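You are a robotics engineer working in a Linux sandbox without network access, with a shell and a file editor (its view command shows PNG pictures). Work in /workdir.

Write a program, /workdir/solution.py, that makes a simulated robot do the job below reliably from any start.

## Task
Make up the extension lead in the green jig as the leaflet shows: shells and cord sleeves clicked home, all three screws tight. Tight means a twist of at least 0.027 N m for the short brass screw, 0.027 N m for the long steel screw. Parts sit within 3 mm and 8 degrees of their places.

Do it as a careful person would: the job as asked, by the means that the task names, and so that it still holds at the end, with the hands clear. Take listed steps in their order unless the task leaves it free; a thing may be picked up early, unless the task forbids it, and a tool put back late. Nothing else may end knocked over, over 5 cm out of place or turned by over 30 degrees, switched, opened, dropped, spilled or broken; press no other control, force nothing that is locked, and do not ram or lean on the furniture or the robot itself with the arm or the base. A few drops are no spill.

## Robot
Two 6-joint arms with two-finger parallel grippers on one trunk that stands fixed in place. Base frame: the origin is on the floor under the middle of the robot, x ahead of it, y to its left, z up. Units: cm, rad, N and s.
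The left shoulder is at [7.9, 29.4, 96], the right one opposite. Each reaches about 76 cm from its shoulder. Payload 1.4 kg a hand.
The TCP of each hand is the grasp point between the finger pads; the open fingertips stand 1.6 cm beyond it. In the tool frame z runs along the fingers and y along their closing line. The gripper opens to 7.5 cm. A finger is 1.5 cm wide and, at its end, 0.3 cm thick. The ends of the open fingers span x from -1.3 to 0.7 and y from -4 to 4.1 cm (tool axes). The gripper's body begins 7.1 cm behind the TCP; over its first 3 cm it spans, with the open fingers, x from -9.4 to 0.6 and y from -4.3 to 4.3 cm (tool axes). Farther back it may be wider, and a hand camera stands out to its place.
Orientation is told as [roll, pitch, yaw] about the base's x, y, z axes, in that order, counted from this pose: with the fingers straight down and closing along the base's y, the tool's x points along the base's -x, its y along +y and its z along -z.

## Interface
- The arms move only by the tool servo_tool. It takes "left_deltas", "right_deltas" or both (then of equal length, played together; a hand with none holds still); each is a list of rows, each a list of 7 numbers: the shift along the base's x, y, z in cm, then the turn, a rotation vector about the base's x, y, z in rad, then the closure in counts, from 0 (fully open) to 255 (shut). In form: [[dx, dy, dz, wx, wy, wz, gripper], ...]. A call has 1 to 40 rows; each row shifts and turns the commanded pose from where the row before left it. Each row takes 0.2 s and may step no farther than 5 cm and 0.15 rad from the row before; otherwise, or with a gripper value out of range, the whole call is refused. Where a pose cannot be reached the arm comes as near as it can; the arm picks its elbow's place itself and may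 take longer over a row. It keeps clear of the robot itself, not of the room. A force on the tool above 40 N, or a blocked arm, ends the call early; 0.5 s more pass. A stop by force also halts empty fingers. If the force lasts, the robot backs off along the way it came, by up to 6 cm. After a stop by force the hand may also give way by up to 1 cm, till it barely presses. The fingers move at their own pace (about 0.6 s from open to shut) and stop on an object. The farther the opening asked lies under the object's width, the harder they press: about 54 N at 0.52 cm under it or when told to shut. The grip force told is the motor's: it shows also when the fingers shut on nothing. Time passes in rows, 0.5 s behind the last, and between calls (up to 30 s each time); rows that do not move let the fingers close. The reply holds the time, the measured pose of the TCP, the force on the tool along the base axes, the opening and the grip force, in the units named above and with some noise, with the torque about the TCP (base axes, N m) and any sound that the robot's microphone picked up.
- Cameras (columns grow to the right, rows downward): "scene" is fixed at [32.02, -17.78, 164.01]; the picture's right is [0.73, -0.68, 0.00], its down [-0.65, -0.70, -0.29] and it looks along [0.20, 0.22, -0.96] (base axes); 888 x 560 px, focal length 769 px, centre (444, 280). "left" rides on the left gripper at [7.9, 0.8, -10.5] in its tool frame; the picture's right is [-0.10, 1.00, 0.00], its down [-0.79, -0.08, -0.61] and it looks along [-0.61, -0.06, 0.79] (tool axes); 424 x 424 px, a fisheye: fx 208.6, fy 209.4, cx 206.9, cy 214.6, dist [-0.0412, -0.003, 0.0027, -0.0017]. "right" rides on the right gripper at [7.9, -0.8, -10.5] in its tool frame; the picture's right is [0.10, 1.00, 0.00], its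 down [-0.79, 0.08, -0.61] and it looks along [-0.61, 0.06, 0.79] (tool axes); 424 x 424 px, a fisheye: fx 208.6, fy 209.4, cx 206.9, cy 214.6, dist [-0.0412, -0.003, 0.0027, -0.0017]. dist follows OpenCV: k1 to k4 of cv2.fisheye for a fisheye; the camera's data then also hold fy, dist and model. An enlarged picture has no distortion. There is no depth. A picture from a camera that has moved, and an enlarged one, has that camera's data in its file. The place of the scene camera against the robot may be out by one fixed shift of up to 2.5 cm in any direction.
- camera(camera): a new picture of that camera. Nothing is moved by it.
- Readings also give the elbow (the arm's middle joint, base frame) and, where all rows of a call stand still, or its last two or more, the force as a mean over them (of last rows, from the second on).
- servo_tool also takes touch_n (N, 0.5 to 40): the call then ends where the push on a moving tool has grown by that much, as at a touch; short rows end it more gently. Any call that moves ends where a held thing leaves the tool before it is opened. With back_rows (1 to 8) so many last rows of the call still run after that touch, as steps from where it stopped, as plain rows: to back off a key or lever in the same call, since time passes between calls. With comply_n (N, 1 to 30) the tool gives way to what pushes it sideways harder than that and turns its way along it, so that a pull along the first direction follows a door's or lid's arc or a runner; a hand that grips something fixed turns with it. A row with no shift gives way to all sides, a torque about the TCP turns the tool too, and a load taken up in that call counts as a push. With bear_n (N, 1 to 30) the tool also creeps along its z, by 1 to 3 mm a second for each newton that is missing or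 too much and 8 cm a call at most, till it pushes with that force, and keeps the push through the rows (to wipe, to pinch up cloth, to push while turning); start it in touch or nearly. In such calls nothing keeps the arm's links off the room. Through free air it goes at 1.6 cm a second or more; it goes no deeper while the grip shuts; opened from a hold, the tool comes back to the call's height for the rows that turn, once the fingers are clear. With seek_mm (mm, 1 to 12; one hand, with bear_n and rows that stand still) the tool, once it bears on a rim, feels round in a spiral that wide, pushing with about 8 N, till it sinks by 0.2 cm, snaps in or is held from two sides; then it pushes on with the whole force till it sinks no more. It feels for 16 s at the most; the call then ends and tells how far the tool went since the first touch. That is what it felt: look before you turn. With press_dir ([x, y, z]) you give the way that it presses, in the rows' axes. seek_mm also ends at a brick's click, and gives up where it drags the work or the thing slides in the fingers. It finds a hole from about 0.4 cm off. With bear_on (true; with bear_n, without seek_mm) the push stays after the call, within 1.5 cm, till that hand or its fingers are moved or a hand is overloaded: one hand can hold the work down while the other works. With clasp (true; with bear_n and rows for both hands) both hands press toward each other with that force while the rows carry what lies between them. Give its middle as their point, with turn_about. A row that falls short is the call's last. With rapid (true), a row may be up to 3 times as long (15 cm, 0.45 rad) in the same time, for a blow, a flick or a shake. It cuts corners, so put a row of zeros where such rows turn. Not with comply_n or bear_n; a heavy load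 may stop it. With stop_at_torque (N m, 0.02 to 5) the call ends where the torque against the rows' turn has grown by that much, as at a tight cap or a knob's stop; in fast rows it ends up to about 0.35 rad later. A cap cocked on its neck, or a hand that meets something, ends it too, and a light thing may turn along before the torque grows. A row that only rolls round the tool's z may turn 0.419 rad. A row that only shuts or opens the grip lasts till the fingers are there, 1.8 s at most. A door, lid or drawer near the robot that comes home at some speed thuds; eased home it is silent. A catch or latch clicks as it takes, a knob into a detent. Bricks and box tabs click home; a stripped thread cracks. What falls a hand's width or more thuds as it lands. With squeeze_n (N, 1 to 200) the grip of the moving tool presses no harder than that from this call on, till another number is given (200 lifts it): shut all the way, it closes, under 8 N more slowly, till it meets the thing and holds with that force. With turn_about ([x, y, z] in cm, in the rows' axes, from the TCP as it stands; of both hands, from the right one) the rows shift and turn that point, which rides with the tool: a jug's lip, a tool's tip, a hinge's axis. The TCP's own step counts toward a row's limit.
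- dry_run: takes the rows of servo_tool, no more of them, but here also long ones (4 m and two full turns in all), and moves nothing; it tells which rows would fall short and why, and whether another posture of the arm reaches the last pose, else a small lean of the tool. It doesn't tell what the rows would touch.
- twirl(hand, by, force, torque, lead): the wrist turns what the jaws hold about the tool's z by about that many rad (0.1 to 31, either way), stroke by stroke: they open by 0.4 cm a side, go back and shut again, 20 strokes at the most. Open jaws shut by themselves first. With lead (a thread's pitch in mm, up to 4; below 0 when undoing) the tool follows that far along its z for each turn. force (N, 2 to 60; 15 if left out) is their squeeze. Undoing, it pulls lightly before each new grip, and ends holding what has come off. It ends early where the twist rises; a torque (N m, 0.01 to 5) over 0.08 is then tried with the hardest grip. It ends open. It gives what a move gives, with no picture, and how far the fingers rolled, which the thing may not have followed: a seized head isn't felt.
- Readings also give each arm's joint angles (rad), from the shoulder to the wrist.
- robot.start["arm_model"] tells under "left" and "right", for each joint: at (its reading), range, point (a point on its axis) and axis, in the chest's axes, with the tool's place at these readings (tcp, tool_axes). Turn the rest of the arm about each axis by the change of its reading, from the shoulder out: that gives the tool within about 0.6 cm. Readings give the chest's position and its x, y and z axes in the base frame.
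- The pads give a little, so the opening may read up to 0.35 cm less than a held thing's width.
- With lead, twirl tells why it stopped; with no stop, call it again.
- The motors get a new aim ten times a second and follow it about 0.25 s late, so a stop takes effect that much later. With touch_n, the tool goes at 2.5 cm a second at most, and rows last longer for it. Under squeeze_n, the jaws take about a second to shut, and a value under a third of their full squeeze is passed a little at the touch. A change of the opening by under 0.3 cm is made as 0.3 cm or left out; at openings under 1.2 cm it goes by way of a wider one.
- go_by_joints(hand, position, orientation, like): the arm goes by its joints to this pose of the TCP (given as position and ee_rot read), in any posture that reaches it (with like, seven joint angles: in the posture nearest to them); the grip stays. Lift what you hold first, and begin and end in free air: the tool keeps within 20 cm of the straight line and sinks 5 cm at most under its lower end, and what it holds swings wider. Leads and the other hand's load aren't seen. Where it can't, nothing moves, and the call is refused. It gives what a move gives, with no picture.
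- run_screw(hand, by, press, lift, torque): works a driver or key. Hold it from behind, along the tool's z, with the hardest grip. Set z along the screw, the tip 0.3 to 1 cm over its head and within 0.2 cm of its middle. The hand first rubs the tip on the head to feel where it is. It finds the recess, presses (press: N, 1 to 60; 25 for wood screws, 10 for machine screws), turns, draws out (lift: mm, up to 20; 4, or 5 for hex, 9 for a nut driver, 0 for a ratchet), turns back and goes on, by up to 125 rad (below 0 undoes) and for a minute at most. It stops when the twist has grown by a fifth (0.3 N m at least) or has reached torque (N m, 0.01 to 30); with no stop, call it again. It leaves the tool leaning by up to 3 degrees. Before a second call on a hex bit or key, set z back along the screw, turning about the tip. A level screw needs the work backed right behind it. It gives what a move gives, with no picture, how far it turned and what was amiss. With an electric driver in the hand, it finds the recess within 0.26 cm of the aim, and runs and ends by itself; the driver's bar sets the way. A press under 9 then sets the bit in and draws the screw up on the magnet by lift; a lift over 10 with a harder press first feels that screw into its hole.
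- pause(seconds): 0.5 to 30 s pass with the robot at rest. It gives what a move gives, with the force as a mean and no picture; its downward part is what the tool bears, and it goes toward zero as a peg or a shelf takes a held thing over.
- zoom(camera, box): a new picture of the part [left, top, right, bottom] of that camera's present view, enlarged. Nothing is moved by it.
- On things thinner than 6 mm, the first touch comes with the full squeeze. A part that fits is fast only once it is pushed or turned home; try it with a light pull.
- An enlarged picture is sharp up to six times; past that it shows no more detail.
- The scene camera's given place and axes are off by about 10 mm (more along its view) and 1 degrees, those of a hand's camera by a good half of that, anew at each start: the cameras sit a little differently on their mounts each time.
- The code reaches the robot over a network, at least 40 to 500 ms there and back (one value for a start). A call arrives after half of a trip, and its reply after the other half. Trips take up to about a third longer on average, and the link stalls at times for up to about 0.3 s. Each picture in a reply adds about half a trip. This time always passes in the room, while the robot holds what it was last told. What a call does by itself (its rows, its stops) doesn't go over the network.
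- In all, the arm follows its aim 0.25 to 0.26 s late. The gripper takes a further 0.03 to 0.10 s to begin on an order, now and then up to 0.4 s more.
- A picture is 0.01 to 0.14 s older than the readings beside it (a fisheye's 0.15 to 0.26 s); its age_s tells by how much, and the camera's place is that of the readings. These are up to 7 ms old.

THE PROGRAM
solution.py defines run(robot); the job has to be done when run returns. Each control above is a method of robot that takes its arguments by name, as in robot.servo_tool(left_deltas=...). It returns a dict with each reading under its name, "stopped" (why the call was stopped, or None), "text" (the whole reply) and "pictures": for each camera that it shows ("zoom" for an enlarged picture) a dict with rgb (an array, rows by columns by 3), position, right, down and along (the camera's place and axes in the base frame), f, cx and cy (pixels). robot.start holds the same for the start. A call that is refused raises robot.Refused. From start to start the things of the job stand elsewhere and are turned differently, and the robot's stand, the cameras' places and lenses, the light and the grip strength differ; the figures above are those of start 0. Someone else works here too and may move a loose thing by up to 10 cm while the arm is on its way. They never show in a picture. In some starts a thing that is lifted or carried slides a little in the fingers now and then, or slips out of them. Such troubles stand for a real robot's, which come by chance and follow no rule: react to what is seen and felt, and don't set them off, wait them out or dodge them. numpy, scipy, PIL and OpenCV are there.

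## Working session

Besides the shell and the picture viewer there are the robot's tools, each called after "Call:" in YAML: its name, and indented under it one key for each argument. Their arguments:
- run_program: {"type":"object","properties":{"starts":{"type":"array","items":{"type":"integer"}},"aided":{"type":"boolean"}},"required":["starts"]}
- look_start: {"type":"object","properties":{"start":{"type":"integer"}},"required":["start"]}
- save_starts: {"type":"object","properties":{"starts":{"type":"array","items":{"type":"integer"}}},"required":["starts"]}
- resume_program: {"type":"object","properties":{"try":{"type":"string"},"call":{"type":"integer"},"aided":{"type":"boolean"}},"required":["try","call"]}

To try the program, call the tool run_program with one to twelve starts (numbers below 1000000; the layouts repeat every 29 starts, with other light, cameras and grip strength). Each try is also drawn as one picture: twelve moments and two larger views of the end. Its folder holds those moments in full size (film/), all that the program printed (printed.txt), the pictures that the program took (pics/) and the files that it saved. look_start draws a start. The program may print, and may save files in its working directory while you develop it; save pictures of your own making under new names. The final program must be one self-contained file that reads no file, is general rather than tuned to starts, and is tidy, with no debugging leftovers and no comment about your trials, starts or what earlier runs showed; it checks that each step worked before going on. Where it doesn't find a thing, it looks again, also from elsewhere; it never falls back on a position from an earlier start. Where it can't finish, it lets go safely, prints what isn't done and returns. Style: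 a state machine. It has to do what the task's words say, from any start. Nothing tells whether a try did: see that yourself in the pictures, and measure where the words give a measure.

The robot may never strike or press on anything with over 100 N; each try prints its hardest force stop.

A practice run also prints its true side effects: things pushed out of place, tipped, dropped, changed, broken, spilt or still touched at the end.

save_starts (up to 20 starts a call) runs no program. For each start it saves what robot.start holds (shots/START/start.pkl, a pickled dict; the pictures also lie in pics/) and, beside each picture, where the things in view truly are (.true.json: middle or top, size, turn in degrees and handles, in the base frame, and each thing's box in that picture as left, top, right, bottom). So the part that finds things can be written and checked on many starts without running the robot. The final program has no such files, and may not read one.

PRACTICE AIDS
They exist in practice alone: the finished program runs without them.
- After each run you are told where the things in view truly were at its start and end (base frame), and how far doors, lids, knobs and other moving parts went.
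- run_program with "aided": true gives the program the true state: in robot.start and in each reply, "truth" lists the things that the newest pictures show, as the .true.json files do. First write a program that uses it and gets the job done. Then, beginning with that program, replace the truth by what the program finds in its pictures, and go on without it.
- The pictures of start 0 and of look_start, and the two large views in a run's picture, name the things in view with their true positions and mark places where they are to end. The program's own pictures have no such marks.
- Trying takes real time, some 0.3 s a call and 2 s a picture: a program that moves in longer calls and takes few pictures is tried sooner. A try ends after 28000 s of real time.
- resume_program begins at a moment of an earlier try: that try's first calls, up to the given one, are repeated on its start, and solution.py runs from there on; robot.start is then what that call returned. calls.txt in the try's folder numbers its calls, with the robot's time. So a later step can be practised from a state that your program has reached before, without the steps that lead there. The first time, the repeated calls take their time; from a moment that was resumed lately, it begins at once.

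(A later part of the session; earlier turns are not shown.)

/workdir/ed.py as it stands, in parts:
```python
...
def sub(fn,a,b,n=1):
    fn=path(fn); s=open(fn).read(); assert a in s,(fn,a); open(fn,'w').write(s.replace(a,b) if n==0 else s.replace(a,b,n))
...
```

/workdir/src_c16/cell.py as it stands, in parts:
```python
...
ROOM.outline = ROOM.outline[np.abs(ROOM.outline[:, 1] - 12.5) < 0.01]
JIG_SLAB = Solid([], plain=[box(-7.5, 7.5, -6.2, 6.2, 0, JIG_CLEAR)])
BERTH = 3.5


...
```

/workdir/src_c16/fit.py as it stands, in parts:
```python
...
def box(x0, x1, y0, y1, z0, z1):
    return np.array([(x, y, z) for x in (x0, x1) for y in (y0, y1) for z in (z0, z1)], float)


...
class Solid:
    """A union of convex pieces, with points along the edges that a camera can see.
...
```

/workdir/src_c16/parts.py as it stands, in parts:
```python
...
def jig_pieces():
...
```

```bash
cd /workdir; cat src/detect.py
```

```text
from plan import *

# ---------------------------------------------------------------- finding loose parts in a picture

METALS = {"rail": "brass", "prong": "brass", "brass screw": "brass", "steel screw": "steel"}
EVIDENCE = {"rail": 35, "prong": 32, "brass screw": 16, "steel screw": 14, "black sleeve": 30, "white sleeve": 30}
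WOOD, GREEN, PAD = (0.16, 0.32), -0.33, 110


def disc(radius):
    return cv2.getStructuringElement(cv2.MORPH_ELLIPSE, (2 * int(radius) + 1,) * 2)


def bins(normals):
    return np.round(np.arctan2(normals[:, 1], normals[:, 0]) / np.pi * 8).astype(int) % 8


def strange_edges(shot, outlined, covered):
    """At half size, for each of eight directions: the edges of the picture that no known thing accounts for."""
    known = np.zeros((8, *shot.rgb.shape[:2]), np.uint8)
    for body in outlined:
        e = Edges(shot, body, outlined + covered, 3000)
        u, v = np.round(e.pixels).astype(int).T
        for k in (-1, 0, 1):
            known[(bins(e.normals) + k) % 8, v, u] = 1
    hidden = cv2.dilate(silhouette(shot, covered), disc(3))
    planes = [np.where(cv2.dilate(mask, disc(3)) | hidden, 0.03, plane) for mask, plane in zip(known, edge_planes(shot.image, 2 * EDGE_CONTRAST ** 2))]
    return [np.sqrt(cv2.GaussianBlur(plane, (0, 0), 2.0)[::2, ::2]) for plane in planes]


def tint(shot, metal, point, covered):
    """At half size, from 0 to 1: how much the things near the point have that metal's colour."""
    red, yellow = np.moveaxis(chroma(cv2.GaussianBlur(shot.image, (0, 0), 0.8)[::2, ::2]) - shot.cast - WOOD, 2, 0)
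    if metal == "brass":
        plane = np.minimum(yellow - red - 0.02, 1.5 * yellow) / 0.13
    else:
        scale = shot.f / np.linalg.norm(point - shot.camera.world[:3, 3]) / 2
        round_about = cv2.morphologyEx(red, cv2.MORPH_OPEN, disc(0.7 * scale))
        thin = np.maximum(cv2.morphologyEx(red, cv2.MORPH_BLACKHAT, disc(0.7 * scale)), (red - round_about - 0.07) * (round_about < GREEN))
        plane = np.minimum(np.minimum(thin - 0.025, 0.03 - red), -0.05 - yellow) / 0.07
    return np.where(cv2.dilate(silhouette(shot, covered), disc(2))[::2, ::2], 0, np.tanh(np.maximum(plane, 0))).astype(np.float32)


def core(solid):
    """Steps from the solid's middle along its length, with weights: positive inside it, negative just past its ends."""
    half = np.eye(3)[np.argmax(solid.high - solid.low)] * (solid.high - solid.middle)
    shares = np.r_[np.linspace(-0.85, 0.85, 12), np.outer(1 + np.array([0.3, 0.6]) / half.max(), (1, -1)).ravel()]
    return np.outer(shares, half), np.where(np.abs(shares) < 1, 1 / 12, -0.17)


def template(shot, solid, T, count=70):
    """Points of the solid's picture about its middle's, each with a map's number and a weight: edges, then inside and outside."""
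    eye = apply(inv(T), shot.camera.world[:3, 3])
    index = solid.facing(eye)
    index = index[np.linspace(0, len(index) - 1, min(len(index), 2 * count)).astype(int)]
    index = index[~solid.hides(eye, solid.points[index])]
    points, middle = apply(T, solid.points[index]), shot.project(apply(T, solid.middle))
    pixels = shot.project(points)
    t = shot.project(points + 0.01 * solid.tangents[index] @ T[:3, :3].T) - pixels
    weights = np.linalg.norm(t, axis=1) * solid.weights[index]
    ray = eye - solid.points[index]
    weights *= np.where(((ray * solid.n1[index]).sum(1) > 0) == ((ray * solid.n2[index]).sum(1) > 0), 0.4, 1)
    steps, signs = core(solid)
    return [(pixels - middle, bins(np.c_[-t[:, 1], t[:, 0]]), weights / weights.sum()),
            (shot.project(apply(T, solid.middle + steps)) - middle, np.full(len(steps), 8), signs)]


def matches(shot, maps, kind, tile, span, count):
    """The best few (score, pixel of the middle, rotation) for a kind of part within a span (cm) of the tile's middle."""
    solid = SOLIDS[kind]
    corners = shot.project(tile + box(-span, span, -span, span, 0, 0)) / 2
    low, high = (np.clip(c, 0, len(maps[0])).astype(int) for c in (corners.min(0), corners.max(0)))
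    maps = np.pad(maps, ((0, 0), (PAD, PAD), (PAD, PAD)), constant_values=0.15)
    steps = int(2 * np.pi * solid.radius / 0.3)
    best, which, tried = np.zeros((high - low)[::-1], np.float32), np.zeros((high - low)[::-1], int), []
    if not best.size:
        return []

    def summed(offsets, numbers, weights):
        score = np.zeros_like(best)
        for (u, v), k, w in zip(np.clip(np.round(offsets / 2), -PAD, PAD).astype(int) + low + PAD, numbers, weights):
            cv2.scaleAdd(maps[k, v:v + best.shape[0], u:u + best.shape[1]], w, score, score)
        return score

    for R, yaw in product(rests(kind), np.arange(steps) * 2 * np.pi / steps):
        edges, inside = template(shot, solid, pose(rz(yaw), tile) @ lying(kind, R))
        score = summed(*edges) * (np.maximum(summed(*inside), 0) + 0.05 if kind in METALS else 1)
        which[score > best] = len(tried)
        np.maximum(best, score, out=best)
        tried.append(rz(yaw) @ R)
    peaks = np.argwhere(best >= cv2.dilate(best, np.ones((13, 13), np.uint8)))
    peaks = sorted(map(tuple, peaks), key=lambda p: -best[p])[:count]
    return [(float(best[p]), 2.0 * (low + p[::-1]), tried[which[p]]) for p in peaks]


def colour_share(shot, part, screens):
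    """How much of the part's picture has the colour that it should have; grey that runs on past the ends, as a cord's does, counts against steel."""
    inside = cv2.erode(silhouette(shot, [part]), disc(2))[::2, ::2] > 0
    if not inside.any():
        return 0.0
    if part.kind in METALS:
        plane, (steps, weights) = tint(shot, METALS[part.kind], part.middle, screens), core(part.solid)
        beyond = shot.sample(shot.project(apply(part.world, part.solid.middle + steps[weights < 0]))[None] / 2, plane).mean()
        return plane[inside].mean() - beyond * (METALS[part.kind] == "steel")
    dark = np.median(shot.image[::2, ::2][inside]) < 100
    return float(dark == part.kind.startswith("black") or not part.corded)


def unlike(kind, turns):
    """Those of the turns that differ for a part of this kind."""
    return [A for k, A in enumerate(turns) if not any(np.allclose(A, B @ S[:3, :3]) for B in turns[:k] for S in likenesses(kind))]


def propped_guesses(kind, R, point, shots, screens):
    """The ways in which a metal part could lie along the line in space that has its colour in all the pictures."""
    solid, random = SOLIDS[kind], np.random.default_rng(0)
    planes = [cv2.GaussianBlur(tint(shot, METALS[kind], point, screens), (0, 0), 3) for shot in shots]
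    steps, weights = core(solid)
    mean, spread = np.r_[point, R @ unit(steps[0])], np.array([0.5, 0.5, 0.5, 0.25, 0.25, 0.4])
    for _ in range(8):
        lines = mean + spread * random.normal(size=(1500, 6))
        points = lines[:, None, :3] + (steps @ unit(steps[0]))[:, None] * unit(lines[:, None, 3:])
        score = sum(shot.sample(shot.project(points) / 2, plane) @ weights for shot, plane in zip(shots, planes))
        best = lines[np.argsort(-score)[:80]]
        best[:, 3:] = unit(best[:, 3:])
        mean, spread = best.mean(0), best.std(0)
    frame = rz(np.arctan2(mean[4], mean[3])) @ ry(-np.arcsin(unit(mean[3:])[2]))
    along = np.eye(3) if steps[0, 0] else ry(np.pi / 2)
    turns = [frame @ rz(flip) @ rx(roll) @ along for flip, roll in product((0, np.pi), np.arange(8) * np.pi / 4)]
    return [Part(kind, pose(turn, mean[:3] - turn @ solid.middle)).doubt((0.15, 0.12, 0.12, 0.25, 0.1, 0.1), pose(frame, mean[:3]))
            for turn in unlike(kind, turns)]


class Detecting(Planner):
    def resting(self, kind, R, point, ray, height):
        """A part, turned like that, on the line of sight through the point, with the doubt that the ground there leaves."""
        solid = SOLIDS[kind]
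        rest = lying(kind, R)
        under = apply(rest, solid.outline[::len(solid.outline) // 60]) * (1.1, 1.1, 0)
        lift, low, high = apply(rest, solid.middle)[2], 0.0, 0.0
        for _ in range(3):
            middle = point + ray * ((low + high) / 2 + lift - point[2]) / ray[2]
            levels = height(middle + under)
            low, high = levels.min(), levels.max()
        part = Part(kind, shift(*middle - (0, 0, lift)) @ rest)
        step = 0.4 * (high - low)
        tilt = 0.03 + min(step / solid.radius, 0.25)
        part.doubt((0.2, 0.2, 0.04, tilt, tilt, 0.05 + 0.1 / solid.radius), pose(None, middle))
        return part.doubt((0, 0, step, 0, 0, 0), pose(rot(np.cross(UP, -ray)), middle))

    def masks(self, kind):
        """The known parts whose own colour or edges could be taken for a part of that kind."""
        lying_about = [b for b in self.parts if all(arm.held is not b for arm in self.arms.values())]
        if METALS.get(kind) == "steel":
            return lying_about + [Body(np.eye(4), JIG_MARKS, self.jig)]
        return [b for b in lying_about if b.solid.brass or b.parent is not self.jig and "upper" not in b.kind]

    def clues(self, kind, shots):
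        """Guesses (rotation, point, line of sight) at where a part of that kind lies, the likeliest first."""
        found, height = [], self.heights()
        for tile, shot in shots:
            covered = self.masks(kind) + shot.hands
            plane = tint(shot, METALS.get(kind), tile, covered)
            if kind not in METALS or cv2.blur(plane, (4, 4)).max() > 0.4:
                maps = strange_edges(shot, [b for b in self.obstacles(self.room, self.jig_slab) if b not in covered], covered) + [plane]
                for score, pixel, R in matches(shot, maps, kind, tile, TILE / 2 + 0.3, 3):
                    ray = unit(shot.rays(pixel))
                    point = self.resting(kind, R, shot.on_level(pixel, 0), ray, height).middle
                    if point[1] > TABLE_EDGE - 0.5 and score > (0.12 if kind in METALS else 0.33):
                        refuted = sum(old == kind and np.linalg.norm(point - place) < 0.8 for old, place in self.false_leads)
                        found.append((score * 0.4 ** refuted, R, point, ray))
        self.note("clues", kind, [(int(100 * c[0]), *map(int, c[2][:2])) for c in sorted(found, key=lambda clue: -clue[0])[:6]])
        return [clue[1:] for clue in sorted(found, key=lambda clue: -clue[0])]

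    def close_ups(self, part):
        """Pictures of a part's place from near by: from above, and from two other sides."""
        rays, point = [], part.middle
        points = apply(part.world, part.solid.outline[::len(part.solid.outline) // 20]) + 0.15 * UP
        for _ in range(3):
            views = [(*self.vantage(arm, point, 16 + part.solid.radius, rays, points=points), arm) for arm in self.arms.values() if arm.held is None]
            _, T, arm = min(views, key=lambda view: view[0] + 0.3 * (np.abs(view[2].q - PARKED).max() < 0.1))
            if T is None:
                return
            arm.grip(OPEN)
            self.go(arm, T)
            self.look(arm, np.clip(point, (-35, -9, 0), (35, 9, 0)), 9)
            rays.append(unit(point - arm.camera.world[:3, 3]))
            yield self.still(arm, point, part.solid.radius + 1.4)

    def best_pose(self, guesses, shots):
        """The evidence for the best of the guessed parts, and that part, fitted to the pictures."""
        cameras = [shot.camera for shot in shots[1:]]

        def views(part):
            return [(shot, [part], self.obstacles(self.room, self.jig_slab) + shot.hands) for shot in shots]

        tried = []
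        for part in guesses:
            whole = Fit(views(part), [part] + cameras)
            fit = Fit(views(part)[:1], [part]).search(3).keep()
            tried.append((fit.evidence() - 0.4 * fit.u @ fit.u, part, whole))
        best = []
        for _, part, whole in sorted(tried, key=lambda t: -t[0])[:4]:
            for view in views(part)[1:]:
                part.cov = part.cov * 3
                Fit([view], [part, view[0].camera]).search(3).keep()
            whole.adopt().solve((2.5, 1.6, 1.0))
            best.append((whole.evidence() - 0.4 * whole.u @ whole.u, part, whole, whole.u))
            whole.undo()
            for camera, root in zip(cameras, whole.roots[1:]):
                camera.cov = root @ root.T
        evidence, part, whole, u = max(best, key=lambda t: t[0])
        whole.set(u)
        self.note("examined", self.arms["left"], whole, [int(t[0]) for t in best])
        T = part.T
        whole.undo()
        part.T = T
        part.doubt((0.08, 0.08, 0.06, 0.05, 0.05, 0.03), pose(None, part.middle), anew=True)
        return evidence / len(shots), part

    def level_guesses(self, kind, R, point, ray):
        """The ways in which a part could lie level at a clue, along the line that the clue's rotation gives it."""
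        height = self.heights()
        yaw = next(np.arctan2(*(R @ rest.T)[1::-1, 0]) for rest in rests(kind) if (R @ rest.T)[2, 2] > 0.999)
        return [self.resting(kind, turn, point, ray, height)
                for turn in unlike(kind, [rz(yaw + flip) @ rest for rest, flip in product(rests(kind), (0, np.pi))])]

    def recognise(self, kind, guesses, shots):
        """The part, as one of the guesses has it or propped up there, if the close pictures bear that out; else None."""
        screens, found, line = self.masks(kind), [(0, None)], (guesses[0].T[:3, :3], guesses[0].middle)
        for propped in (False, True)[:1 + (kind in METALS)]:
            evidence, part = self.best_pose(propped_guesses(kind, *line, shots, screens) if propped else guesses, shots)
            colour = np.mean([colour_share(shot, part, screens) for shot in shots])
            self.note("found", kind, evidence, colour, twist(part.T))
            if colour > 0.3:
                found.append((evidence / EVIDENCE.get(kind, 50), part))
            if colour < 0.1 or found[-1][0] > 0.7:
                break
        evidence, part = max(found, key=lambda f: f[0])
        return part if evidence > 0.35 else None

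    def examine(self, guesses):
        """Look closely at the place of the guessed parts; tells the part that is found there, now a known one, or None."""
        shots = list(self.close_ups(guesses[0]))
        self.note("closeups", guesses, shots)
        part = self.recognise(guesses[0].kind, guesses, shots) if len(shots) > 1 else None
        self.parts += [part] * (part is not None)
        return part

    def forget(self, part):
        part.attach(None)
        self.parts.remove(part)
        self.last_seen[part.kind] = part.middle * (1, 1, 0)

    def seek(self, part):
        """Look for a part that has been moved, round the place where it was thought to be."""
        self.forget(part)
        self.locate(part.kind, self.scan([self.last_seen[part.kind]]))

    def revisit(self, part, *poses):
        """Look closely at a part that may have been disturbed, or lie in one of the poses; seek it if it does not."""
        self.forget(part)
        guesses = [Part(part.kind, T) for T in (part.T, *poses)]
        for guess in guesses:
            guess.doubt((0.2, 0.2, 0.1, 0.08, 0.08, 0.1), pose(None, guess.middle))
        if self.examine(guesses) is None:
            self.locate(part.kind, self.scan([self.last_seen[part.kind]]))

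    def locate(self, kind, shots, count=1):
        """Add up to that many parts of the kind to the known ones, by the clues in the pictures."""
        found, tried = [], []
        for R, point, ray in self.clues(kind, shots) if count > 0 else ():
            if len(found) == count or len(tried) > count + 5:
                break
            if all(np.linalg.norm(point - old) > 0.8 for old in tried) and all(b.solid.distance(apply(inv(b.T), [point]))[0] > 0.35 for b in found):
                tried.append(point)
                part = self.examine(self.level_guesses(kind, R, point, ray))
                if part is None:
                    self.false_leads.append((kind, point))
                else:
                    found.append(part)
        return found
```

```bash
cd /workdir; cat src/parts.py; sed -n 40,386p src/cell.py
```

```text
from fit import *

# ---------------------------------------------------------------- the things of the job
# Board and jig axes: x toward the cord ends, y away from the robot, z up from the board's top.


def mirrored(*pieces):
    return [p * (1, s, 1) for p in pieces for s in (1, -1)]


def rounded(x0, x1, y0, y1, z0, z1, k):
    return np.vstack([box(x0, x1, y0 + k, y1 - k, z0 + k, z1 - k), box(x0 + k, x1 - k, y0, y1, z0 + k, z1 - k),
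                      box(x0 + k, x1 - k, y0 + k, y1 - k, z0, z1)])


def wire(points, radius):
    pieces, a = [], np.arange(12) * np.pi / 6
    for p, q in zip(np.array(points[:-1]), np.array(points[1:])):
        t = unit(np.r_[q - p, 0])
        rim = radius * (np.outer(np.cos(a), (-t[1], t[0], 0)) + np.outer(np.sin(a), (0, 0, 1)))
        pieces.append(np.vstack([np.r_[p, 0] - 0.02 * t + rim, np.r_[q, 0] + 0.02 * t + rim]))
    return pieces


JIG_TOP, JIG_CLEAR, BLOCK_Y, PLUG_X, PLUG_Y = 1.4, 1.55, -2.6, 2.2, 3.2
BLOCK_SEAM, PLUG_SEAM = 0.9, 0.7
BLOCK_SCREWS, PLUG_SCREW, RAIL_X, POLE_Y = (-1.9, 0.9), -0.46, -0.5, 0.95
DRIVER_STAND = np.array([-28.8, 6.3, 4.25])
TABLE_Z, TABLE_EDGE = -1.0, -12.7


def jig_pieces():
    def pin(x, y, top):
        return lathe([(JIG_TOP - 0.05, 0.197), (top - 0.31, 0.197), (top, 0.065)], x, y, 16)
    pieces = [rounded(-7.5, 7.5, -6.2, 6.2, 0.2, JIG_TOP, 0.11), box(-1.29, -0.95, 1.91, 4.49, 1.3, 1.9)]
    for s in (1, -1):
        pieces += [pin(x, BLOCK_Y + s * y, 2.8) for x, y in ((4.1, 2.1), (-4.1, 2.1), (5.05, 1.2), (-5.05, 1.2))]
        pieces += [pin(x, PLUG_Y + s * y, 2.6) for x, y in ((0.65, 1.65), (3.65, 1.2), (4.3, 0.75))]
    return pieces


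def board_pieces():
    pieces = [box(-31.95, 37.95, -10.68, 10.65, TABLE_Z, 0),
              lathe([(-0.05, 1.4), (DRIVER_STAND[2], 1.4)], *DRIVER_STAND[:2], 24),
              box(-13.4, -13.0, -0.7, 2.3, -0.05, 0.6), box(-10.2, -9.8, -0.7, 2.3, -0.05, 0.6),
              box(-13.4, -9.5, 6.1, 7.9, -0.05, 0.6), box(-24.35, -16.65, 5.8, 8.6, -0.05, 0.6)]
    pieces += [lathe([(-0.05, 0.7), (0.9, 0.7)], -28.8, y, 16) for y in (-1.0, -4.5, -8.0)]
    for y in (-5.0, -8.5):
        for x in (-23.3, -17.7):
            pieces += [box(x - 0.4, x + 0.4, y - 0.59, y + 0.59, -0.05, 0.75)]
            pieces += [box(x - 0.4, x + 0.4, y + s * 0.29, y + s * 0.59, 0.7, 1.05) for s in (1, -1)]
    for y in (-4.5, -8.0):
        pieces += [box(-12.8, -12.4, y - 0.39, y + 0.39, -0.05, 1.05), box(-10.9, -10.1, y - 0.39, y + 0.39, -0.05, 0.75)]
    for y in (3.2, -2.6):
        pieces += [box(14.8, 16.6, y - 0.5, y + 0.5, -0.05, 0.6), box(13.75, 14.15, y - 0.25, y + 0.25, -0.05, 0.95)]
    return pieces


def block_lower():
    h = BLOCK_SEAM
    pieces = [box(-4.79, 4.79, -1.83, 1.83, 0, 0.2), box(-4.79, -4.6, -1.83, 1.83, 0, h), box(4.09, 4.79, -1.83, 1.83, 0, 0.69)]
    pieces += mirrored(box(-4.79, 4.79, 1.63, 1.83, 0, h), box(4.09, 4.79, 0.3, 1.83, 0, h))
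    pieces += [lathe([(0.15, 0.38), (0.89, 0.38)], x, 0, 16) for x in BLOCK_SCREWS]
    tab = ((0.28, 0.15), (0.43, 0.15), (0.43, 0.73), (0.4, 0.73), (0.28, 0.52))
    stop = ((3.75, 0.15), (3.93, 0.15), (3.93, 0.54), (3.88, 0.54), (3.75, 0.41))
    for s in (1, -1):
        pieces += mirrored(*[np.array([(x + d, POLE_Y + s * y, z) for d in (-0.3, 0.3) for y, z in tab]) for x in (-2.9, 1.9)])
        pieces += mirrored(np.array([(RAIL_X + s * x, POLE_Y + d, z) for d in (-0.25, 0.25) for x, z in stop]))
    return Solid(pieces, 0.1, [ring(x, 0, 0.89, 0.23, 12) for x in BLOCK_SCREWS])


def block_upper():
    a, b, h, k = 4.8, 1.85, 1.13, 0.11
    body = np.vstack([box(-a, a, k - b, b - k, 0, h - k), box(k - a, a - k, -b, b, 0, h - k), box(k - a, a - k, k - b, b - k, 0, h)])
    holes = [ring(x, 0, h, 0.32, 16) for x in BLOCK_SCREWS]
    holes += [ring(RAIL_X + x, y, h, 0.246, 16) for x in (-2.8, 0, 2.8) for y in (POLE_Y, -POLE_Y)]
    return Solid([body], 0.1, holes)


PLUG_OUTLINE = ((-1.85, 1.43), (-1.68, 1.43), (-1.5, 1.37), (0.14, 1.37), (0.49, 1.28), (0.84, 0.98), (1.15, 0.86),
                (1.45, 0.86), (1.73, 0.96), (1.85, 0.96))


def plug_slab(height):
    return [prism([(x, s * y) for x, y in PLUG_OUTLINE[a:b] for s in (1, -1)], 0, height)
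            for a, b in ((0, 3), (2, 6), (5, 7), (6, 8), (7, 10))]


def plug_lower():
    h = 0.68
    pieces = plug_slab(0.15)
    for (x0, y0), (x1, y1) in zip(PLUG_OUTLINE[:-1], PLUG_OUTLINE[1:]):
        pieces += mirrored(prism([(x0, y0), (x1, y1), (x1, y1 - 0.14), (x0, y0 - 0.14)], 0, h))
    pieces += [box(-1.85, -1.66, -0.74, 0.74, 0, h), box(-1.85, -1.66, -1.35, 1.35, 0, 0.49), box(1.16, 1.52, -0.8, 0.8, 0, 0.5),
               box(1.67, 1.85, -0.88, 0.88, 0, 0.5), lathe([(0.05, 0.38), (h, 0.38)], PLUG_SCREW, 0, 16)]
    pieces += mirrored(box(-1.85, -1.66, 1.17, 1.38, 0, h), box(-1.75, -0.76, 0.56, 0.66, 0, h), box(-0.75, -0.67, 0.65, 1.3, 0, 0.48),
                       box(1.16, 1.52, 0.3, 0.8, 0, h), box(1.67, 1.85, 0.3, 0.88, 0, h))
    return Solid(pieces, 0.07, [ring(PLUG_SCREW, 0, h, 0.16, 12)])


def sleeve(bends, end):
    lead = [(-1.05, 0.1)] + bends
    return Solid([rounded(0, 1.8, -0.44, 0.44, -0.45, 0.45, 0.04), box(-1.07, 0.1, -0.25, 0.25, -0.1, 0.14)]
                 + mirrored(*wire(lead, 0.1), *wire([bends[-1], (end, POLE_Y)], 0.06)), 0.07)


def prong():
    pin = lathe([(-1.35, 0.1), (-1.2, 0.2), (0.68, 0.2)], 0.15, 0, 16)[:, ::-1]
    foot = np.vstack([box(0.63, 1.35, -0.25, 0.25, -0.25, -0.02), box(0.7, 1.28, -0.18, 0.18, -0.35, -0.02)])
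    return Solid([pin, box(0.63, 0.97, -0.24, 0.24, -0.05, 0.35), foot], 0.05)


def rail():
    strip = np.vstack([box(-3.7, 3.7, -0.24, 0.24, -0.43, -0.27), box(-3.6, 3.6, -0.14, 0.14, -0.55, -0.27)])
    clips = mirrored(*[box(x - 0.4, x + 0.4, 0.16, 0.21, -0.3, 0.56) for x in (-2.8, 0, 2.8)])
    return Solid([strip, box(-3.18, 3.18, -0.03, 0.03, -0.3, 0.33)] + clips, 0.08)


def screw(length):
    """Its origin is the top of the head, and z points from the tip to the head."""
    return Solid([lathe([(-0.255, 0.272), (0, 0.272)], sides=16),
                  lathe([(-length, 0.04), (0.17 - length, 0.145), (-0.1, 0.145)], sides=12)], 0.04)


def driver():
    """Its origin is the middle of the blade's edge."""
    return Solid([lathe([(0.9, 0.19), (6.4, 0.19)], sides=12), lathe([(6.18, 0.8), (6.4, 1.02), (7.42, 0.82)], sides=24),
                  lathe([(7.42, 0.82), (8.27, 1.03), (13.0, 1.04), (13.4, 0.62)], sides=24)], 0.15,
                 plain=[lathe([(0, 0.15), (1.0, 0.19)], sides=8)])


SOLIDS = {
    "jig": Solid(jig_pieces(), 0.12),
    "board": Solid(board_pieces(), 0.12, [ring(-28.8, y, 0.9, 0.19, 12) for y in (-1.0, -4.5, -8.0)] + [ring(*DRIVER_STAND, 0.41, 16)]),
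    "cream lower shell": block_lower(),
    "cream upper shell": block_upper(),
    "white lower shell": plug_lower(),
    "white upper shell": Solid(plug_slab(0.66), 0.07, [ring(PLUG_SCREW, 0, 0.68, 0.295, 16)]),
    "black sleeve": sleeve([(-1.24, 0.25), (-1.38, 0.86), (-1.53, POLE_Y), (-1.7, POLE_Y)], -2.11),
    "white sleeve": sleeve([(-1.36, 0.24), (-1.94, 0.82), (-2.29, POLE_Y), (-2.73, POLE_Y)], -3.13),
    "prong": prong(),
    "rail": rail(),
    "steel screw": screw(1.8),
    "brass screw": screw(1.4),
    "screwdriver": driver(),
}
for name in ("prong", "rail", "brass screw"):
    SOLIDS[name].brass = True
SIDE, OVER = rx(np.pi / 2), rx(np.pi)
RESTS = {
    "prong": (ry(-0.16), SIDE, SIDE.T, OVER), "rail": (np.eye(3), SIDE, OVER), "cream upper shell": (np.eye(3), OVER),
    "steel screw": (ry(0.085 - np.pi / 2),), "brass screw": (ry(0.115 - np.pi / 2),),
}


def rests(kind):
    """The turns in which a part can lie on a level place."""
    return RESTS.get(kind, (np.eye(3),))


def lying(kind, R):
    """The pose of a part, turned like that, that lies on a level place with its middle over the origin."""
    solid = SOLIDS[kind]
    return pose(R, -np.r_[(R @ solid.middle)[:2], (solid.corners @ R[2]).min()])


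def spins(count):
    return [pose(rz(2 * np.pi * k / count)) for k in range(count)]


def likenesses(kind):
    """The turns that leave a part as it was."""
    return spins(2 if kind == "rail" else 8 if "screw" in kind and kind != "screwdriver" else 1)
    for bound, item in sorted(options, key=lambda option: option[0]):
        if bound >= min(best[0], limit) - 0.15 or idle > patience:
            break
        result = judge(item)
        if result and result[0] < best[0]:
            best, idle = result, 0
        elif result and best[1] is not None:
            idle += 1
    return best


def gap(movers, things, reach=0.5):
    """The least distance, up to the reach, between solids at given poses and the things."""
    least = reach
    for thing in things:
        back, B = inv(thing.world), thing.solid
        for T, A in movers:
            T = back @ T
            middle, half = T[:3, :3] @ A.middle + T[:3, 3], np.abs(T[:3, :3]) @ (A.high - A.middle) + least
            low, high = middle - half, middle + half
            if (low < B.high).all() and (high > B.low).all():
                least = B.nearest(apply(T, A.outline), least)
                least = A.nearest(apply(inv(T), B.outline[((B.outline > low) & (B.outline < high)).all(1)]), least)
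                if least < 0:
                    return least
    return least


def jig_guess(shot):
    """The pose that the jig has if it is the largest green patch, level and facing the robot; or None."""
    red, yellow = np.moveaxis(chroma(shot.image) - shot.cast, 2, 0)
    mask = ((red < -0.16) & (np.abs(yellow) < 0.17) & (shot.image[..., 1] < 190)).astype(np.uint8)
    mask = cv2.morphologyEx(mask, cv2.MORPH_OPEN, np.ones((5, 5), np.uint8))
    outlines = cv2.findContours(mask, cv2.RETR_EXTERNAL, cv2.CHAIN_APPROX_NONE)[0]
    if not outlines:
        return None
    rays, eye = shot.rays(max(outlines, key=cv2.contourArea)[:, 0]), shot.camera.world[:3, 3]
    if len(rays) < 50 or rays[:, 2].max() > -0.05:
        return None
    middle, (a, b), angle = cv2.minAreaRect((100 * rays[:, :2] / -rays[:, 2:]).astype(np.float32))
    drop = 100 * (15.0 + 12.4) / (a + b)
    yaw = wrap(np.radians(angle + (90 if a < b else 0)) + np.pi / 2, np.pi) - np.pi / 2
    return pose(rz(yaw), np.r_[eye[:2] + np.array(middle) * drop / 100, eye[2] - drop - JIG_TOP])


class Cell:
    """The arms and all known bodies; every pose is told in the board's frame."""

    def __init__(self, robot):
        self.robot = robot
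        self.arms = {side: Arm(robot, side) for side in SIDES}
        self.board, self.jig = Part("board", np.eye(4)), Part("jig", np.eye(4))
        self.room, self.jig_slab = Body(np.eye(4), ROOM), Body(np.eye(4), JIG_SLAB, self.jig)
        self.parts, self.last_seen, self.false_leads, self.berth, self.dragged = [], {}, [], BERTH, np.zeros(3)

    def other(self, arm):
        return self.arms["left" if arm.side == "right" else "right"]

    @property
    def clicks(self):
        return sum(arm.clicks for arm in self.arms.values())

    @property
    def things(self):
        return [self.board, self.jig] + self.parts

    @property
    def screens(self):
        return self.things + [body for arm in self.arms.values() for body in [arm.hand] + arm.fingers]

    def obstacles(self, *but):
        """All that stands or lies about, but these."""
        carried = [arm.held for arm in self.arms.values()]
        return [b for b in self.things + [self.room, self.jig_slab] if b not in but and b not in carried]

    def note(self, *what):
        """A hook for following the program's work."""

    # ---- looking

    def calibrate_camera(self, arm):
        """Find the camera's true place on the hand from its view of the fingers at three openings."""
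        views = []
        for opening in (4.0, 1.2, OPEN):
            arm.grip(opening)
            shot = arm.picture(apply(arm.T, (0, 0, 0.3)), 3.0 + opening / 4)
            fingers = [Body(f.T, f.solid, arm.hand) for f in arm.fingers]
            views.append((shot, fingers, fingers))
        arm.camera.T = arm.told_mount
        arm.camera.doubt((0.4, 0.4, 0.8, 0.009, 0.009, 0.009), anew=True)
        fit = Fit(views, [arm.camera]).search(8).keep()
        self.note("camera", arm, fit)
        arm.cast = np.median(chroma(np.vstack([shot.image[silhouette(shot, fingers) > 0] for shot, fingers, _ in views])), axis=0)
        return fit.share() > 0.48

    def find_board(self, arm):
        """Find the jig and the board from where the arm is, and place the arm's base by them."""
        guess = jig_guess(arm.picture(apply(arm.camera.world, (0, -6, 20)), 15))
        if guess is not None:
            guess = jig_guess(arm.picture(guess[:3, 3], 14))
        if guess is None:
            return False
        shot, seen, held = arm.picture(apply(guess, (-6, 0, 0)), 22), [self.board, self.jig], arm.T
        arm.hand.T = inv(guess) @ held
        arm.hand.doubt((1.0, 1.0, 1.5, 0.05, 0.05, 0.05), np.eye(4), anew=True)
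        arm.hand.doubt((0, 0, 2.0, 0, 0, 0), arm.camera.world)
        fit = Fit([(shot, seen, seen + arm.fingers)], [arm.hand]).search(10)
        self.note("board", arm, fit)
        seen_at, base = arm.T, arm.T @ inv(held)
        found = fit.share() > 0.48 and base[2, 2] > 0.985
        if found:
            upright = rz(np.arctan2(base[1, 0], base[0, 0]))
            arm.base = pose(upright, -upright @ inv(base)[:3, 3])
            arm.P[:6, :6] = np.diag([3.0, 3.0, 3.0, 0.008, 0.008, 0.1]) ** 2
        arm.predict()
        if found:
            fit = Fit([(shot, seen, seen + arm.fingers)], [arm.hand])
            fit.set(np.linalg.solve(fit.roots[0], twist(inv(arm.T) @ seen_at)))
            fit.solve((2.5, 1.6, 1.0)).keep()
            arm.learn()
        return found

    def fit(self, shots, free=(), search=False):
        """Place the hands and the free bodies by the (arm, picture) pairs; with search, the first of those may be far off."""
        known = [b for b in self.things if b in free or np.trace(b.cov) < 0.1]
        hands = [arm.hand for arm in self.arms.values()] + [shot.camera for _, shot in shots] + [self.jig] * (self.jig not in free)

        def views(but=()):
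            return [(shot, [b for b in known + self.other(arm).fingers if not set(but) & set(b.line())], self.screens) for arm, shot in shots]

        fit = Fit(views(), list(free) + hands)
        if not search:
            fit.solve((6, 4, 2.5, 1.6, 1.0))
        if search or fit.share() < 0.48:
            fit.undo()
            Fit(views(free[:1]), list(free[1:]) + hands).search()
            for body in free[:1]:
                seen = [b for b in self.screens if body in b.line() and b.solid.points.size]
                Fit([(shot, seen, self.screens) for _, shot in shots], [body]).search()
            fit.adopt().solve((2.5, 1.6, 1.0))
        self.note("look", shots[0][0], fit)
        return fit

    def accept(self, fit):
        fit.keep()
        for arm in self.arms.values():
            arm.learn()

    def look(self, arm, point, radius, free=(), search=False):
        """Take a picture, and place the hand and the free bodies by it if it shows them well enough."""
        for _ in range(2):
            fit = self.fit([(arm, arm.picture(point, radius))], free, search)
            if fit.share() > 0.42:
                self.accept(fit)
                return True
            fit.undo()
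        return False

    def jog_jig(self, spread=0.05):
        """Allow for the loose jig having slid."""
        self.jig.doubt((spread, spread, 0, 0, 0, 0.1 * spread))

    def find_jig(self, arm):
        cov = self.jig.cov
        self.jog_jig(0.9)
        if not self.look(arm, self.jig.middle, 12, [self.jig], True):
            self.jig.cov = cov

    def calibrate_fingers(self, arm):
        """Let the other hand's camera see the fingertips over the jig, to tell how far ahead of their own camera they are."""
        point = np.array([-2.0, -2.6, 4.0])
        poses = [pose(rz(yaw) @ ry(-pitch) @ DOWN, point + (0, 0, TIP_Z)) for pitch in (0.1, 0.4, 0.7) for yaw in (1.57, 1.0, 2.1)]
        T = max(poses, key=lambda T: min(slack(arm.joints_for(T)), 0.2))
        arm.grip(2.5)
        self.go(arm, T)
        self.look(arm, point - (0, 0, 2), 7)
        if self.post_spotter(arm, point, T):
            jaw = Body(np.eye(4), None, arm.hand).doubt((0.03, 0.03, 0.2, 0, 0, 0), arm.camera.world)
            for finger in arm.fingers:
                finger.parent = jaw
            fit = self.fit([(each, each.picture(point - (0, 0, 1), 5)) for each in (self.other(arm), arm)], [jaw], True)
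            for finger in arm.fingers:
                finger.parent = arm.hand
            if min(fit.share(finger) for finger in arm.fingers) > 0.3:
                self.accept(fit)
                arm.move_fingers(jaw.T)
            else:
                fit.undo()

    # ---- moving about

    def lifted(self, arm, q, height):
        """A posture with the hand that much higher, drawn in toward the shoulder where it must be."""
        T = raised(forward(arm.side, q), height)
        inward = -rz(q[0])[:, 0]
        for pull in np.arange(0, 12, 0.5):
            higher = inverse(arm.side, shift(*pull * inward) @ T)
            if higher[2] > min(q[2], 0.6):
                return np.clip(higher, Q_LOW + 0.01, Q_HIGH - 0.01)
        return q

    def rooms(self, arm):
        """A function that tells a posture's room to the things round the hand, and to the other arm."""
        other = self.other(arm)
        things, there = self.obstacles() + other.bodies + [other.held] * (other.held is not None), other.balls(other.q)
        return lambda q: np.array([gap(arm.solids(arm.pose_at(q), loaded=True), things, 1.5), apart(arm.balls(q), there)])

    def ways(self, arm, q):
        """Postures to pass on the way to one: ever higher over the board, then more and more round about."""
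        levels, random = [arm.pose_at(end)[2, 3] for end in (arm.q, q)], np.random.default_rng(0)

        def over(height):
            return [self.lifted(arm, end, min(levels) + height - z) if min(levels) + height > z else end for end, z in zip((arm.q, q), levels)]

        yield from map(over, (0, 2, 4.5, 8, 13, 18))
        for k in range(120):
            first, last = over((0, 2, 6)[k % 3])
            via = np.mean([first, last] + [PARKED] * (k % 4), axis=0) + random.normal(0, 0.1 + k / 300, 6)
            if slack(via) > 0.1 and 0.8 < via[2] < 2.1 and forward(arm.side, via)[0, 3] > 22:
                yield [first, via, last]

    def travel(self, arm, q):
        """Take the arm to a posture, over whatever stands between and round the other arm."""
        room, best = self.rooms(arm), (np.inf, None)
        ends = [(room(posture), arm.pose_at(posture)[:3, 3]) for posture in (arm.q, q)]

        def shortfall(path):
            worst = 0.0
            for a, b in zip(path[:-1], path[1:]):
                count = int(np.abs(b - a) @ (45, 45, 30, 24, 17, 9) / 1.5) + 1
                for posture in np.linspace(a, b, count + 1)[1:]:
                    tip = arm.pose_at(posture)[:3, 3]
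                    need = np.min([(1.5, self.berth)] + [free + np.linalg.norm(tip - end) * np.array([0.35, 0.2]) for free, end in ends], axis=0)
                    worst = max(worst, ((need - room(posture)) * (1, 0.3)).max())
                    if worst >= best[0]:
                        return worst
            return worst

        for vias in self.ways(arm, q):
            best = min(best, (shortfall([arm.q] + vias + [q]), vias), key=lambda way: way[0])
            if best[0] < 0.15:
                break
        self.note("travel" if best[0] < 0.15 and len(best[1]) == 2 else "detour", arm.side, best[0], len(best[1]), ends[0][0], ends[1][0])
        if arm.follow(best[1] + [q]):
            raise Stuck("the %s arm was stopped on its way" % arm.side)

    def make_room(self, arm):
        """Move an arm away from the other, joint by joint."""
        room, path = self.rooms(arm), [arm.q]
        while len(path) < 8 and room(path[-1])[1] < self.berth:
            steps = [path[-1] + sign * step for step in np.diag([0.04, 0.04, 0.06, 0.08, 0.1, 0.15]) for sign in (1, -1, 0)]
            path.append(max((q for q in steps if slack(q) >= min(0.03, slack(arm.q))), key=lambda q: room(q) @ (5, 1)))
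        if len(path) > 1:
            arm.follow(path[1:])

    def park(self, arm, way=()):
        """Fold an arm away, and swing it outward as far as these postures of the other arm ask."""
        busy = [self.other(arm).balls(q) for q in way]
        for swing in (0, 0.3, 0.6):
            q = PARKED + (SIDES[arm.side] * swing, 0, 0, 0, 0, 0)
            if all(apart(arm.balls(q), balls) >= self.berth for balls in busy):
                break
        if np.abs(arm.q - q).max() > 0.1:
            self.travel(arm, q)

    def go(self, arm, T):
        """Take the hand to a pose, with the other arm out of the way."""
        q, other = arm.joints_for(T), self.other(arm)
        if slack(q) < 0:
            raise Stuck("out of the %s arm's reach" % arm.side)
        way = np.linspace(arm.q, q, 10)
        there = other.balls(other.q)
        if any(apart(arm.balls(p), there) < self.berth or gap(arm.solids(arm.pose_at(p), loaded=True), other.bodies, 4) < 4 for p in way):
            self.park(other, way[5:])
        self.travel(arm, q)

    def vantages(self, arm, point, distances, above=0.32):
        """Poses of the hand from which its camera sees the point clear of the fingers, each with the ray."""
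        aim = unit(arm.camera.T[:3, :3] @ (0, -above, 1))
        for heading, tilt, distance in product(np.radians(np.arange(0, 360, 20)), np.radians([8, 20, 32, 44, 56, 68]), distances):
            R = rz(heading) @ ry(np.arctan2(-aim[0], aim[2]) - tilt) @ DOWN
            T = pose(R, point - distance * R @ aim - R @ arm.camera.T[:3, 3])
            q = arm.joints_for(T)
            if slack(q) > 0.08 and q[2] > 0.65:
                yield T, q, R @ aim

    def visible(self, eye, points, solids, grow=0.1):
        """The share of the points that none of the (pose, solid) pairs hides."""
        hidden = [solid.hides(apply(inv(T), eye), apply(inv(T), points), grow) for T, solid in solids]
        return 1 - np.any(hidden, axis=0).mean() if hidden else 1.0

    def vantage(self, arm, point, distance, unlike=(), above=0.32, points=None):
        """The cost and pose of a hand that sees the point, or the points, from that far and from other sides than these rays."""
        if points is None:
            points = point + box(-1, 1, -1, 1, 0, 0)
            screens = [b for b in self.parts if b.kind == "screwdriver" and np.linalg.norm(b.middle - point) > 1]
        else:
            screens = self.obstacles(self.room, self.jig_slab)

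        def judge(item):
            cost, T = item
            seen = self.visible((T @ arm.camera.T)[:3, 3], points, [(b.world, b.solid) for b in screens], 0)
            return gap(arm.solids(T, loaded=True), self.obstacles(), 1.5) >= 1.5 and (cost + 3 * (1 - seen), T)

        options = [(np.arccos(-ray[2]) ** 2 + 3 * sum(np.exp((ray @ seen - 1) / 0.12) for seen in unlike)
                    + 0.08 * np.abs(q - arm.q).sum(), T) for T, q, ray in self.vantages(arm, point, [distance], above)]
        return cheapest([(option[0], option) for option in options], judge, patience=30)

    def post_spotter(self, arm, point, T, points=None, sweep=()):
        """Bring the other hand to see the point across the view that this hand has from T, clear of the sweep's poses too."""
        other = self.other(arm)
        if other.held is not None or self.berth > BERTH + 1:
            return False
        own = unit(point - (T @ arm.camera.T)[:3, 3])
        points = point + box(-0.6, 0.6, -0.6, 0.6, -0.3, -0.1) if points is None else points
        working = [Body(*pair) for pair in arm.solids(T) + arm.solids(raised(T, 3))]
        swept = [Body(*pair) for each in sweep for pair in arm.solids(each)]
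        tall = [(b.world, b.solid) for b in self.parts if b.kind == "screwdriver" and b is not arm.held]
        postures = [arm.q] + [arm.joints_for(each) for each in (T, raised(T, 3), *sweep)]
        busy = [arm.balls(q) for q in postures]
        options, room = list(self.vantages(other, point, (20, 26, 33, 40))), apart(other.balls(other.q, OPEN), busy[0])
        here = apply(inv(other.camera.world), point)
        if np.linalg.norm(unit(here)[:2] - (0, -0.3)) < 0.3 and here[2] < 36:
            options.append((other.T, other.q, unit(point - other.camera.world[:3, 3])))

        def judge(option):
            cost, pose_, q = option
            if min(apart(other.balls(q, OPEN), balls) for balls in busy) < self.berth:
                return None
            if min(apart(other.balls(passed, OPEN), busy[0]) for passed in np.linspace(other.q, q, 16)) < min(self.berth, room) - 0.5:
                return None
            solids = other.solids(pose_, OPEN)
            if gap(solids, self.obstacles(), 2) < 2 or gap(solids, working, 4.5) < 4.5 or gap(solids, swept, 2.5) < 2.5:
                return None
            return cost + 1.5 * (1 - self.visible((pose_ @ other.camera.T)[:3, 3], points, arm.solids(T) + solids[:2] + tall)), q

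        costs = [1.5 * (ray @ own) ** 2 + 0.02 * np.linalg.norm(point - (pose_ @ other.camera.T)[:3, 3]) + 0.3 * (q is not other.q)
                 for pose_, q, ray in options]
        cost, q = cheapest([(c, (c, pose_, q)) for c, (pose_, q, _) in zip(costs, options)], judge)
        self.note("spotter", cost)
        if cost > 2.5:
            return False
        if other.opening < OPEN:
            other.grip(OPEN)
        if q is not other.q:
            self.travel(other, q)
        return True
```

```bash
cd /workdir; cat > e4.py <<'E'
from ed import sub
sub('cell.py','''JIG_SLAB = Solid([], plain=[box(-7.5, 7.5, -6.2, 6.2, 0, JIG_CLEAR)])
''','''JIG_SLAB = Solid([], plain=[box(-7.5, 7.5, -6.2, 6.2, 0, JIG_CLEAR)])
JIG_MARKS = Solid([], plain=jig_pieces()[1:] + [box(-5.8, -2.95, 2.85, 3.7, 1.35, 1.42), box(-1.65, 1.65, -5.9, -5.15, 1.35, 1.42)])
''')
E
python3 e4.py; grep -n "def sample" -A14 src/fit.py; grep -n "def silhouette" -A16 src/fit.py; cat cp.py off.sh; tail -n 30 t35.py; ls runs/087_start25/dbg | grep cu | tr '\n' ' '
```

```text
201:    def sample(self, pixels, image=None):
202-        m = np.asarray(pixels, np.float32)
203-        image = self.image if image is None else image
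204-        return cv2.remap(image, m[..., 0], m[..., 1], cv2.INTER_LINEAR, borderMode=cv2.BORDER_REPLICATE)
205-
206-    def shows(self, points, screens, owner=None):
207-        """Which of the points (of the owner) lie in the picture with none of the screens before them."""
208-        index = np.flatnonzero(self.inside(self.project(points), 3))
209-        for screen in screens:
210-            if len(index):
211-                back, grow = inv(screen.world), screen.solid.halo if owner is None or owner.solid.halo < 0 else -0.012
212-                index = index[~screen.solid.hides(apply(back, self.camera.world[:3, 3]), apply(back, points[index]), grow)]
213-        return np.isin(np.arange(len(points)), index)
214-
215-
221:def silhouette(shot, bodies):
222-    mask = np.zeros(shot.rgb.shape[:2], np.uint8)
223-    back = inv(shot.camera.world)
224-    for corners in (apply(body.world, piece) for body in bodies for piece in body.solid.pieces):
225-        if apply(back, corners)[:, 2].min() > 1:
226-            cv2.fillConvexPoly(mask, cv2.convexHull(np.round(shot.project(corners) * 4).astype(np.int32)), 1, shift=2)
227-    return mask
228-
229-
230-def camera_pose(picture):
231-    u, _, v = np.linalg.svd(np.array([picture[k] for k in ("right", "down", "along")], float).T)
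232-    return pose(u @ v, picture["position"])
233-
234-
235-# ---------------------------------------------------------------- fitting bodies to pictures
236-
237-EDGE_CONTRAST, CHANCE = 5.0, 0.25
"""offline: cell=cp('071_33',410) loads the checkpoint at or before that call"""
from exp import *
import re
class Dummy:
    start={}; Refused=Exception
def cp(run,call=10**6):
    d=glob.glob('/workdir/runs/'+run.replace('_','_start'))[-1]
    n=max(c for c in (int(re.search(r'cp_(\d+)',f)[1]) for f in glob.glob(d+'/cp_[0-9]*.pkl')) if c<=call)
    cell=load(Dummy(),d+'/cp_%d.pkl'%n)
    for k,v in DEFAULTS.items(): cell.__dict__.setdefault(k,v() if callable(v) else v)
    for a in cell.arms.values():
        if 'cast' not in a.__dict__: a.cast=CAST.get((run,a.side),(a.wood if a.wood is not None else np.array([.26,.4]))-(0.16,0.32))
    return cell
CAST={('071_34','left'):np.array([.19,.11]),('071_34','right'):np.array([.21,.14])}
DEFAULTS=dict(dragged=lambda:np.zeros(3),heard=0,jammed=False,false_leads=list,unregistered=list,unlearnt=list,unsurveyed=list,overview=list)
import json
def rundir(run): return glob.glob('/workdir/runs/'+run.replace('_','_start'))[-1]
@cache
def files(run):
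    fs=sorted(int(os.path.basename(f).split('_')[0]) for f in glob.glob(rundir(run)+'/pics/*_zoom.png'))
    cs=[int(l.split()[0]) for l in open(rundir(run)+'/calls.txt') if l.strip().endswith('zoom')]
    assert len(fs)<=len(cs),(len(fs),len(cs))
    return dict(zip(cs,fs))
def pic(run,n):
    f=rundir(run)+'/pics/%03d_zoom'%files(run)[n]; p=json.load(open(f+'.json')); p['rgb']=np.array(Image.open(f+'.png').convert('RGB')); return p
def piclist(run,lo=0,hi=10**6): return sorted(n for n in files(run) if lo<=n<=hi)
@cache
def trace(run):
    rows=[]
    for l in open(rundir(run)+'/trace.txt'):
        m=re.match(r'(\d+) (\w) n.*\| at +(\S+) +(\S+) +(\S+) w(\S+)',l)
        if m: rows.append((int(m[1]),m[2],np.array([float(m[k]) for k in (3,4,5)]),float(m[6])))
    return rows
def seen(cell,run,n):
    """the arm and the Shot of recorded picture n; the arm is put where it then was"""
    p=pic(run,n); opts=[]
    for arm in cell.arms.values():
        rows=[r for r in trace(run) if r[0]<n and r[1]==arm.side[0]]
        read=camera_pose(p)@inv(arm.told_mount); q=inverse(arm.side,read)
        if rows and q is not None: opts.append((np.linalg.norm(apply(arm.pose_at(q),(0,0,TIP_Z))-rows[-1][2]),arm.side,read,rows[-1][3]))
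    _,side,read,w=min(opts,key=lambda o:o[0]); arm=cell.arms[side]; arm.width=w
    for b,s in zip(arm.fingers,(1,-1)): b.T=shift(0,s*w/2,0)
    arm.moved_to(read)
    return arm,Shot(p,Body(np.eye(4),None,arm.camera).doubt((0.01,0.01,0.08,0.001,0.001,0.001)),arm.cast)
def calls(run,pat): return [int(l[1:].split()[0]) for l in open(rundir(run)+'/log.txt') if re.search(pat,l)]
#!/bin/bash
# off.sh script.py : run an offline script with its logs in runs_off
cd /workdir/runs_off; f=$1; shift; python3 /workdir/$f "$@"
from cp import *
run='087_23'; cell=cp(run,130); out=[]
for n in piclist(run,0,60):
    try: arm,shot=seen(cell,run,n)
    except Exception as e: continue
    x,y=np.meshgrid(np.arange(-8,8,0.025),np.arange(7,-7,-0.025)); pts=apply(cell.jig.world,np.c_[x.ravel(),y.ravel(),np.full(x.size,1.4)])
    px=shot.project(pts).astype(np.float32); ok=((px>0)&(px<423)).all(1).mean()
    if ok>0.9: out.append(cv2.remap(shot.rgb,px[:,0].reshape(x.shape),px[:,1].reshape(x.shape),cv2.INTER_LINEAR))
    if len(out)==2: break
for im in out:
    for k in range(-7,8):
        cv2.putText(im,str(k),(int((k+8)*40)-4,12),0,.4,(255,255,0),1); cv2.line(im,((k+8)*40,14),((k+8)*40,560),(255,255,0),1) if k%2==0 else 0
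        cv2.putText(im,str(k),(2,int((7-k)*40)+4),0,.4,(255,255,0),1); cv2.line(im,(14,(7-k)*40),(640,(7-k)*40),(255,255,0),1) if k%2==0 else 0
Image.fromarray(np.hstack(out)).save('/workdir/pics/a.png')
cu0024.pkl cu0029.pkl cu0034.pkl cu0040.pkl cu0046.pkl cu0052.pkl cu0058.pkl cu0063.pkl cu0069.pkl cu0075.pkl cu0081.pkl cu0087.pkl cu0160.pkl cu0213.pkl cu0231.pkl cu0238.pkl cu0245.pkl cu0250.pkl cu0255.pkl cu0261.pkl cu0267.pkl cu0276.pkl cu0282.pkl cu0288.pkl cu0291.pkl cu0295.pkl cu0297.pkl cu0301.pkl cu0309.pkl cu0313.pkl cu0319.pkl cu0325.pkl cu0331.pkl cu0337.pkl cu0343.pkl cu0355.pkl cu0361.pkl cu0367.pkl cu0373.pkl cu0379.pkl cu0397.pkl cu0404.pkl cu0410.pkl cu0416.pkl cu0424.pkl cu0430.pkl cu0436.pkl cu0442.pkl cu0448.pkl cu0454.pkl cu0462.pkl cu0468.pkl cu0474.pkl cu0480.pkl cu0486.pkl cu0492.pkl cu0498.pkl cu0508.pkl cu0514.pkl cu0520.pkl cu0526.pkl cu0532.pkl cu0538.pkl cu0541.pkl cu0550.pkl cu0551.pkl cu0552.pkl cu0553.pkl cu0554.pkl cu0555.pkl cu0556.pkl 
```

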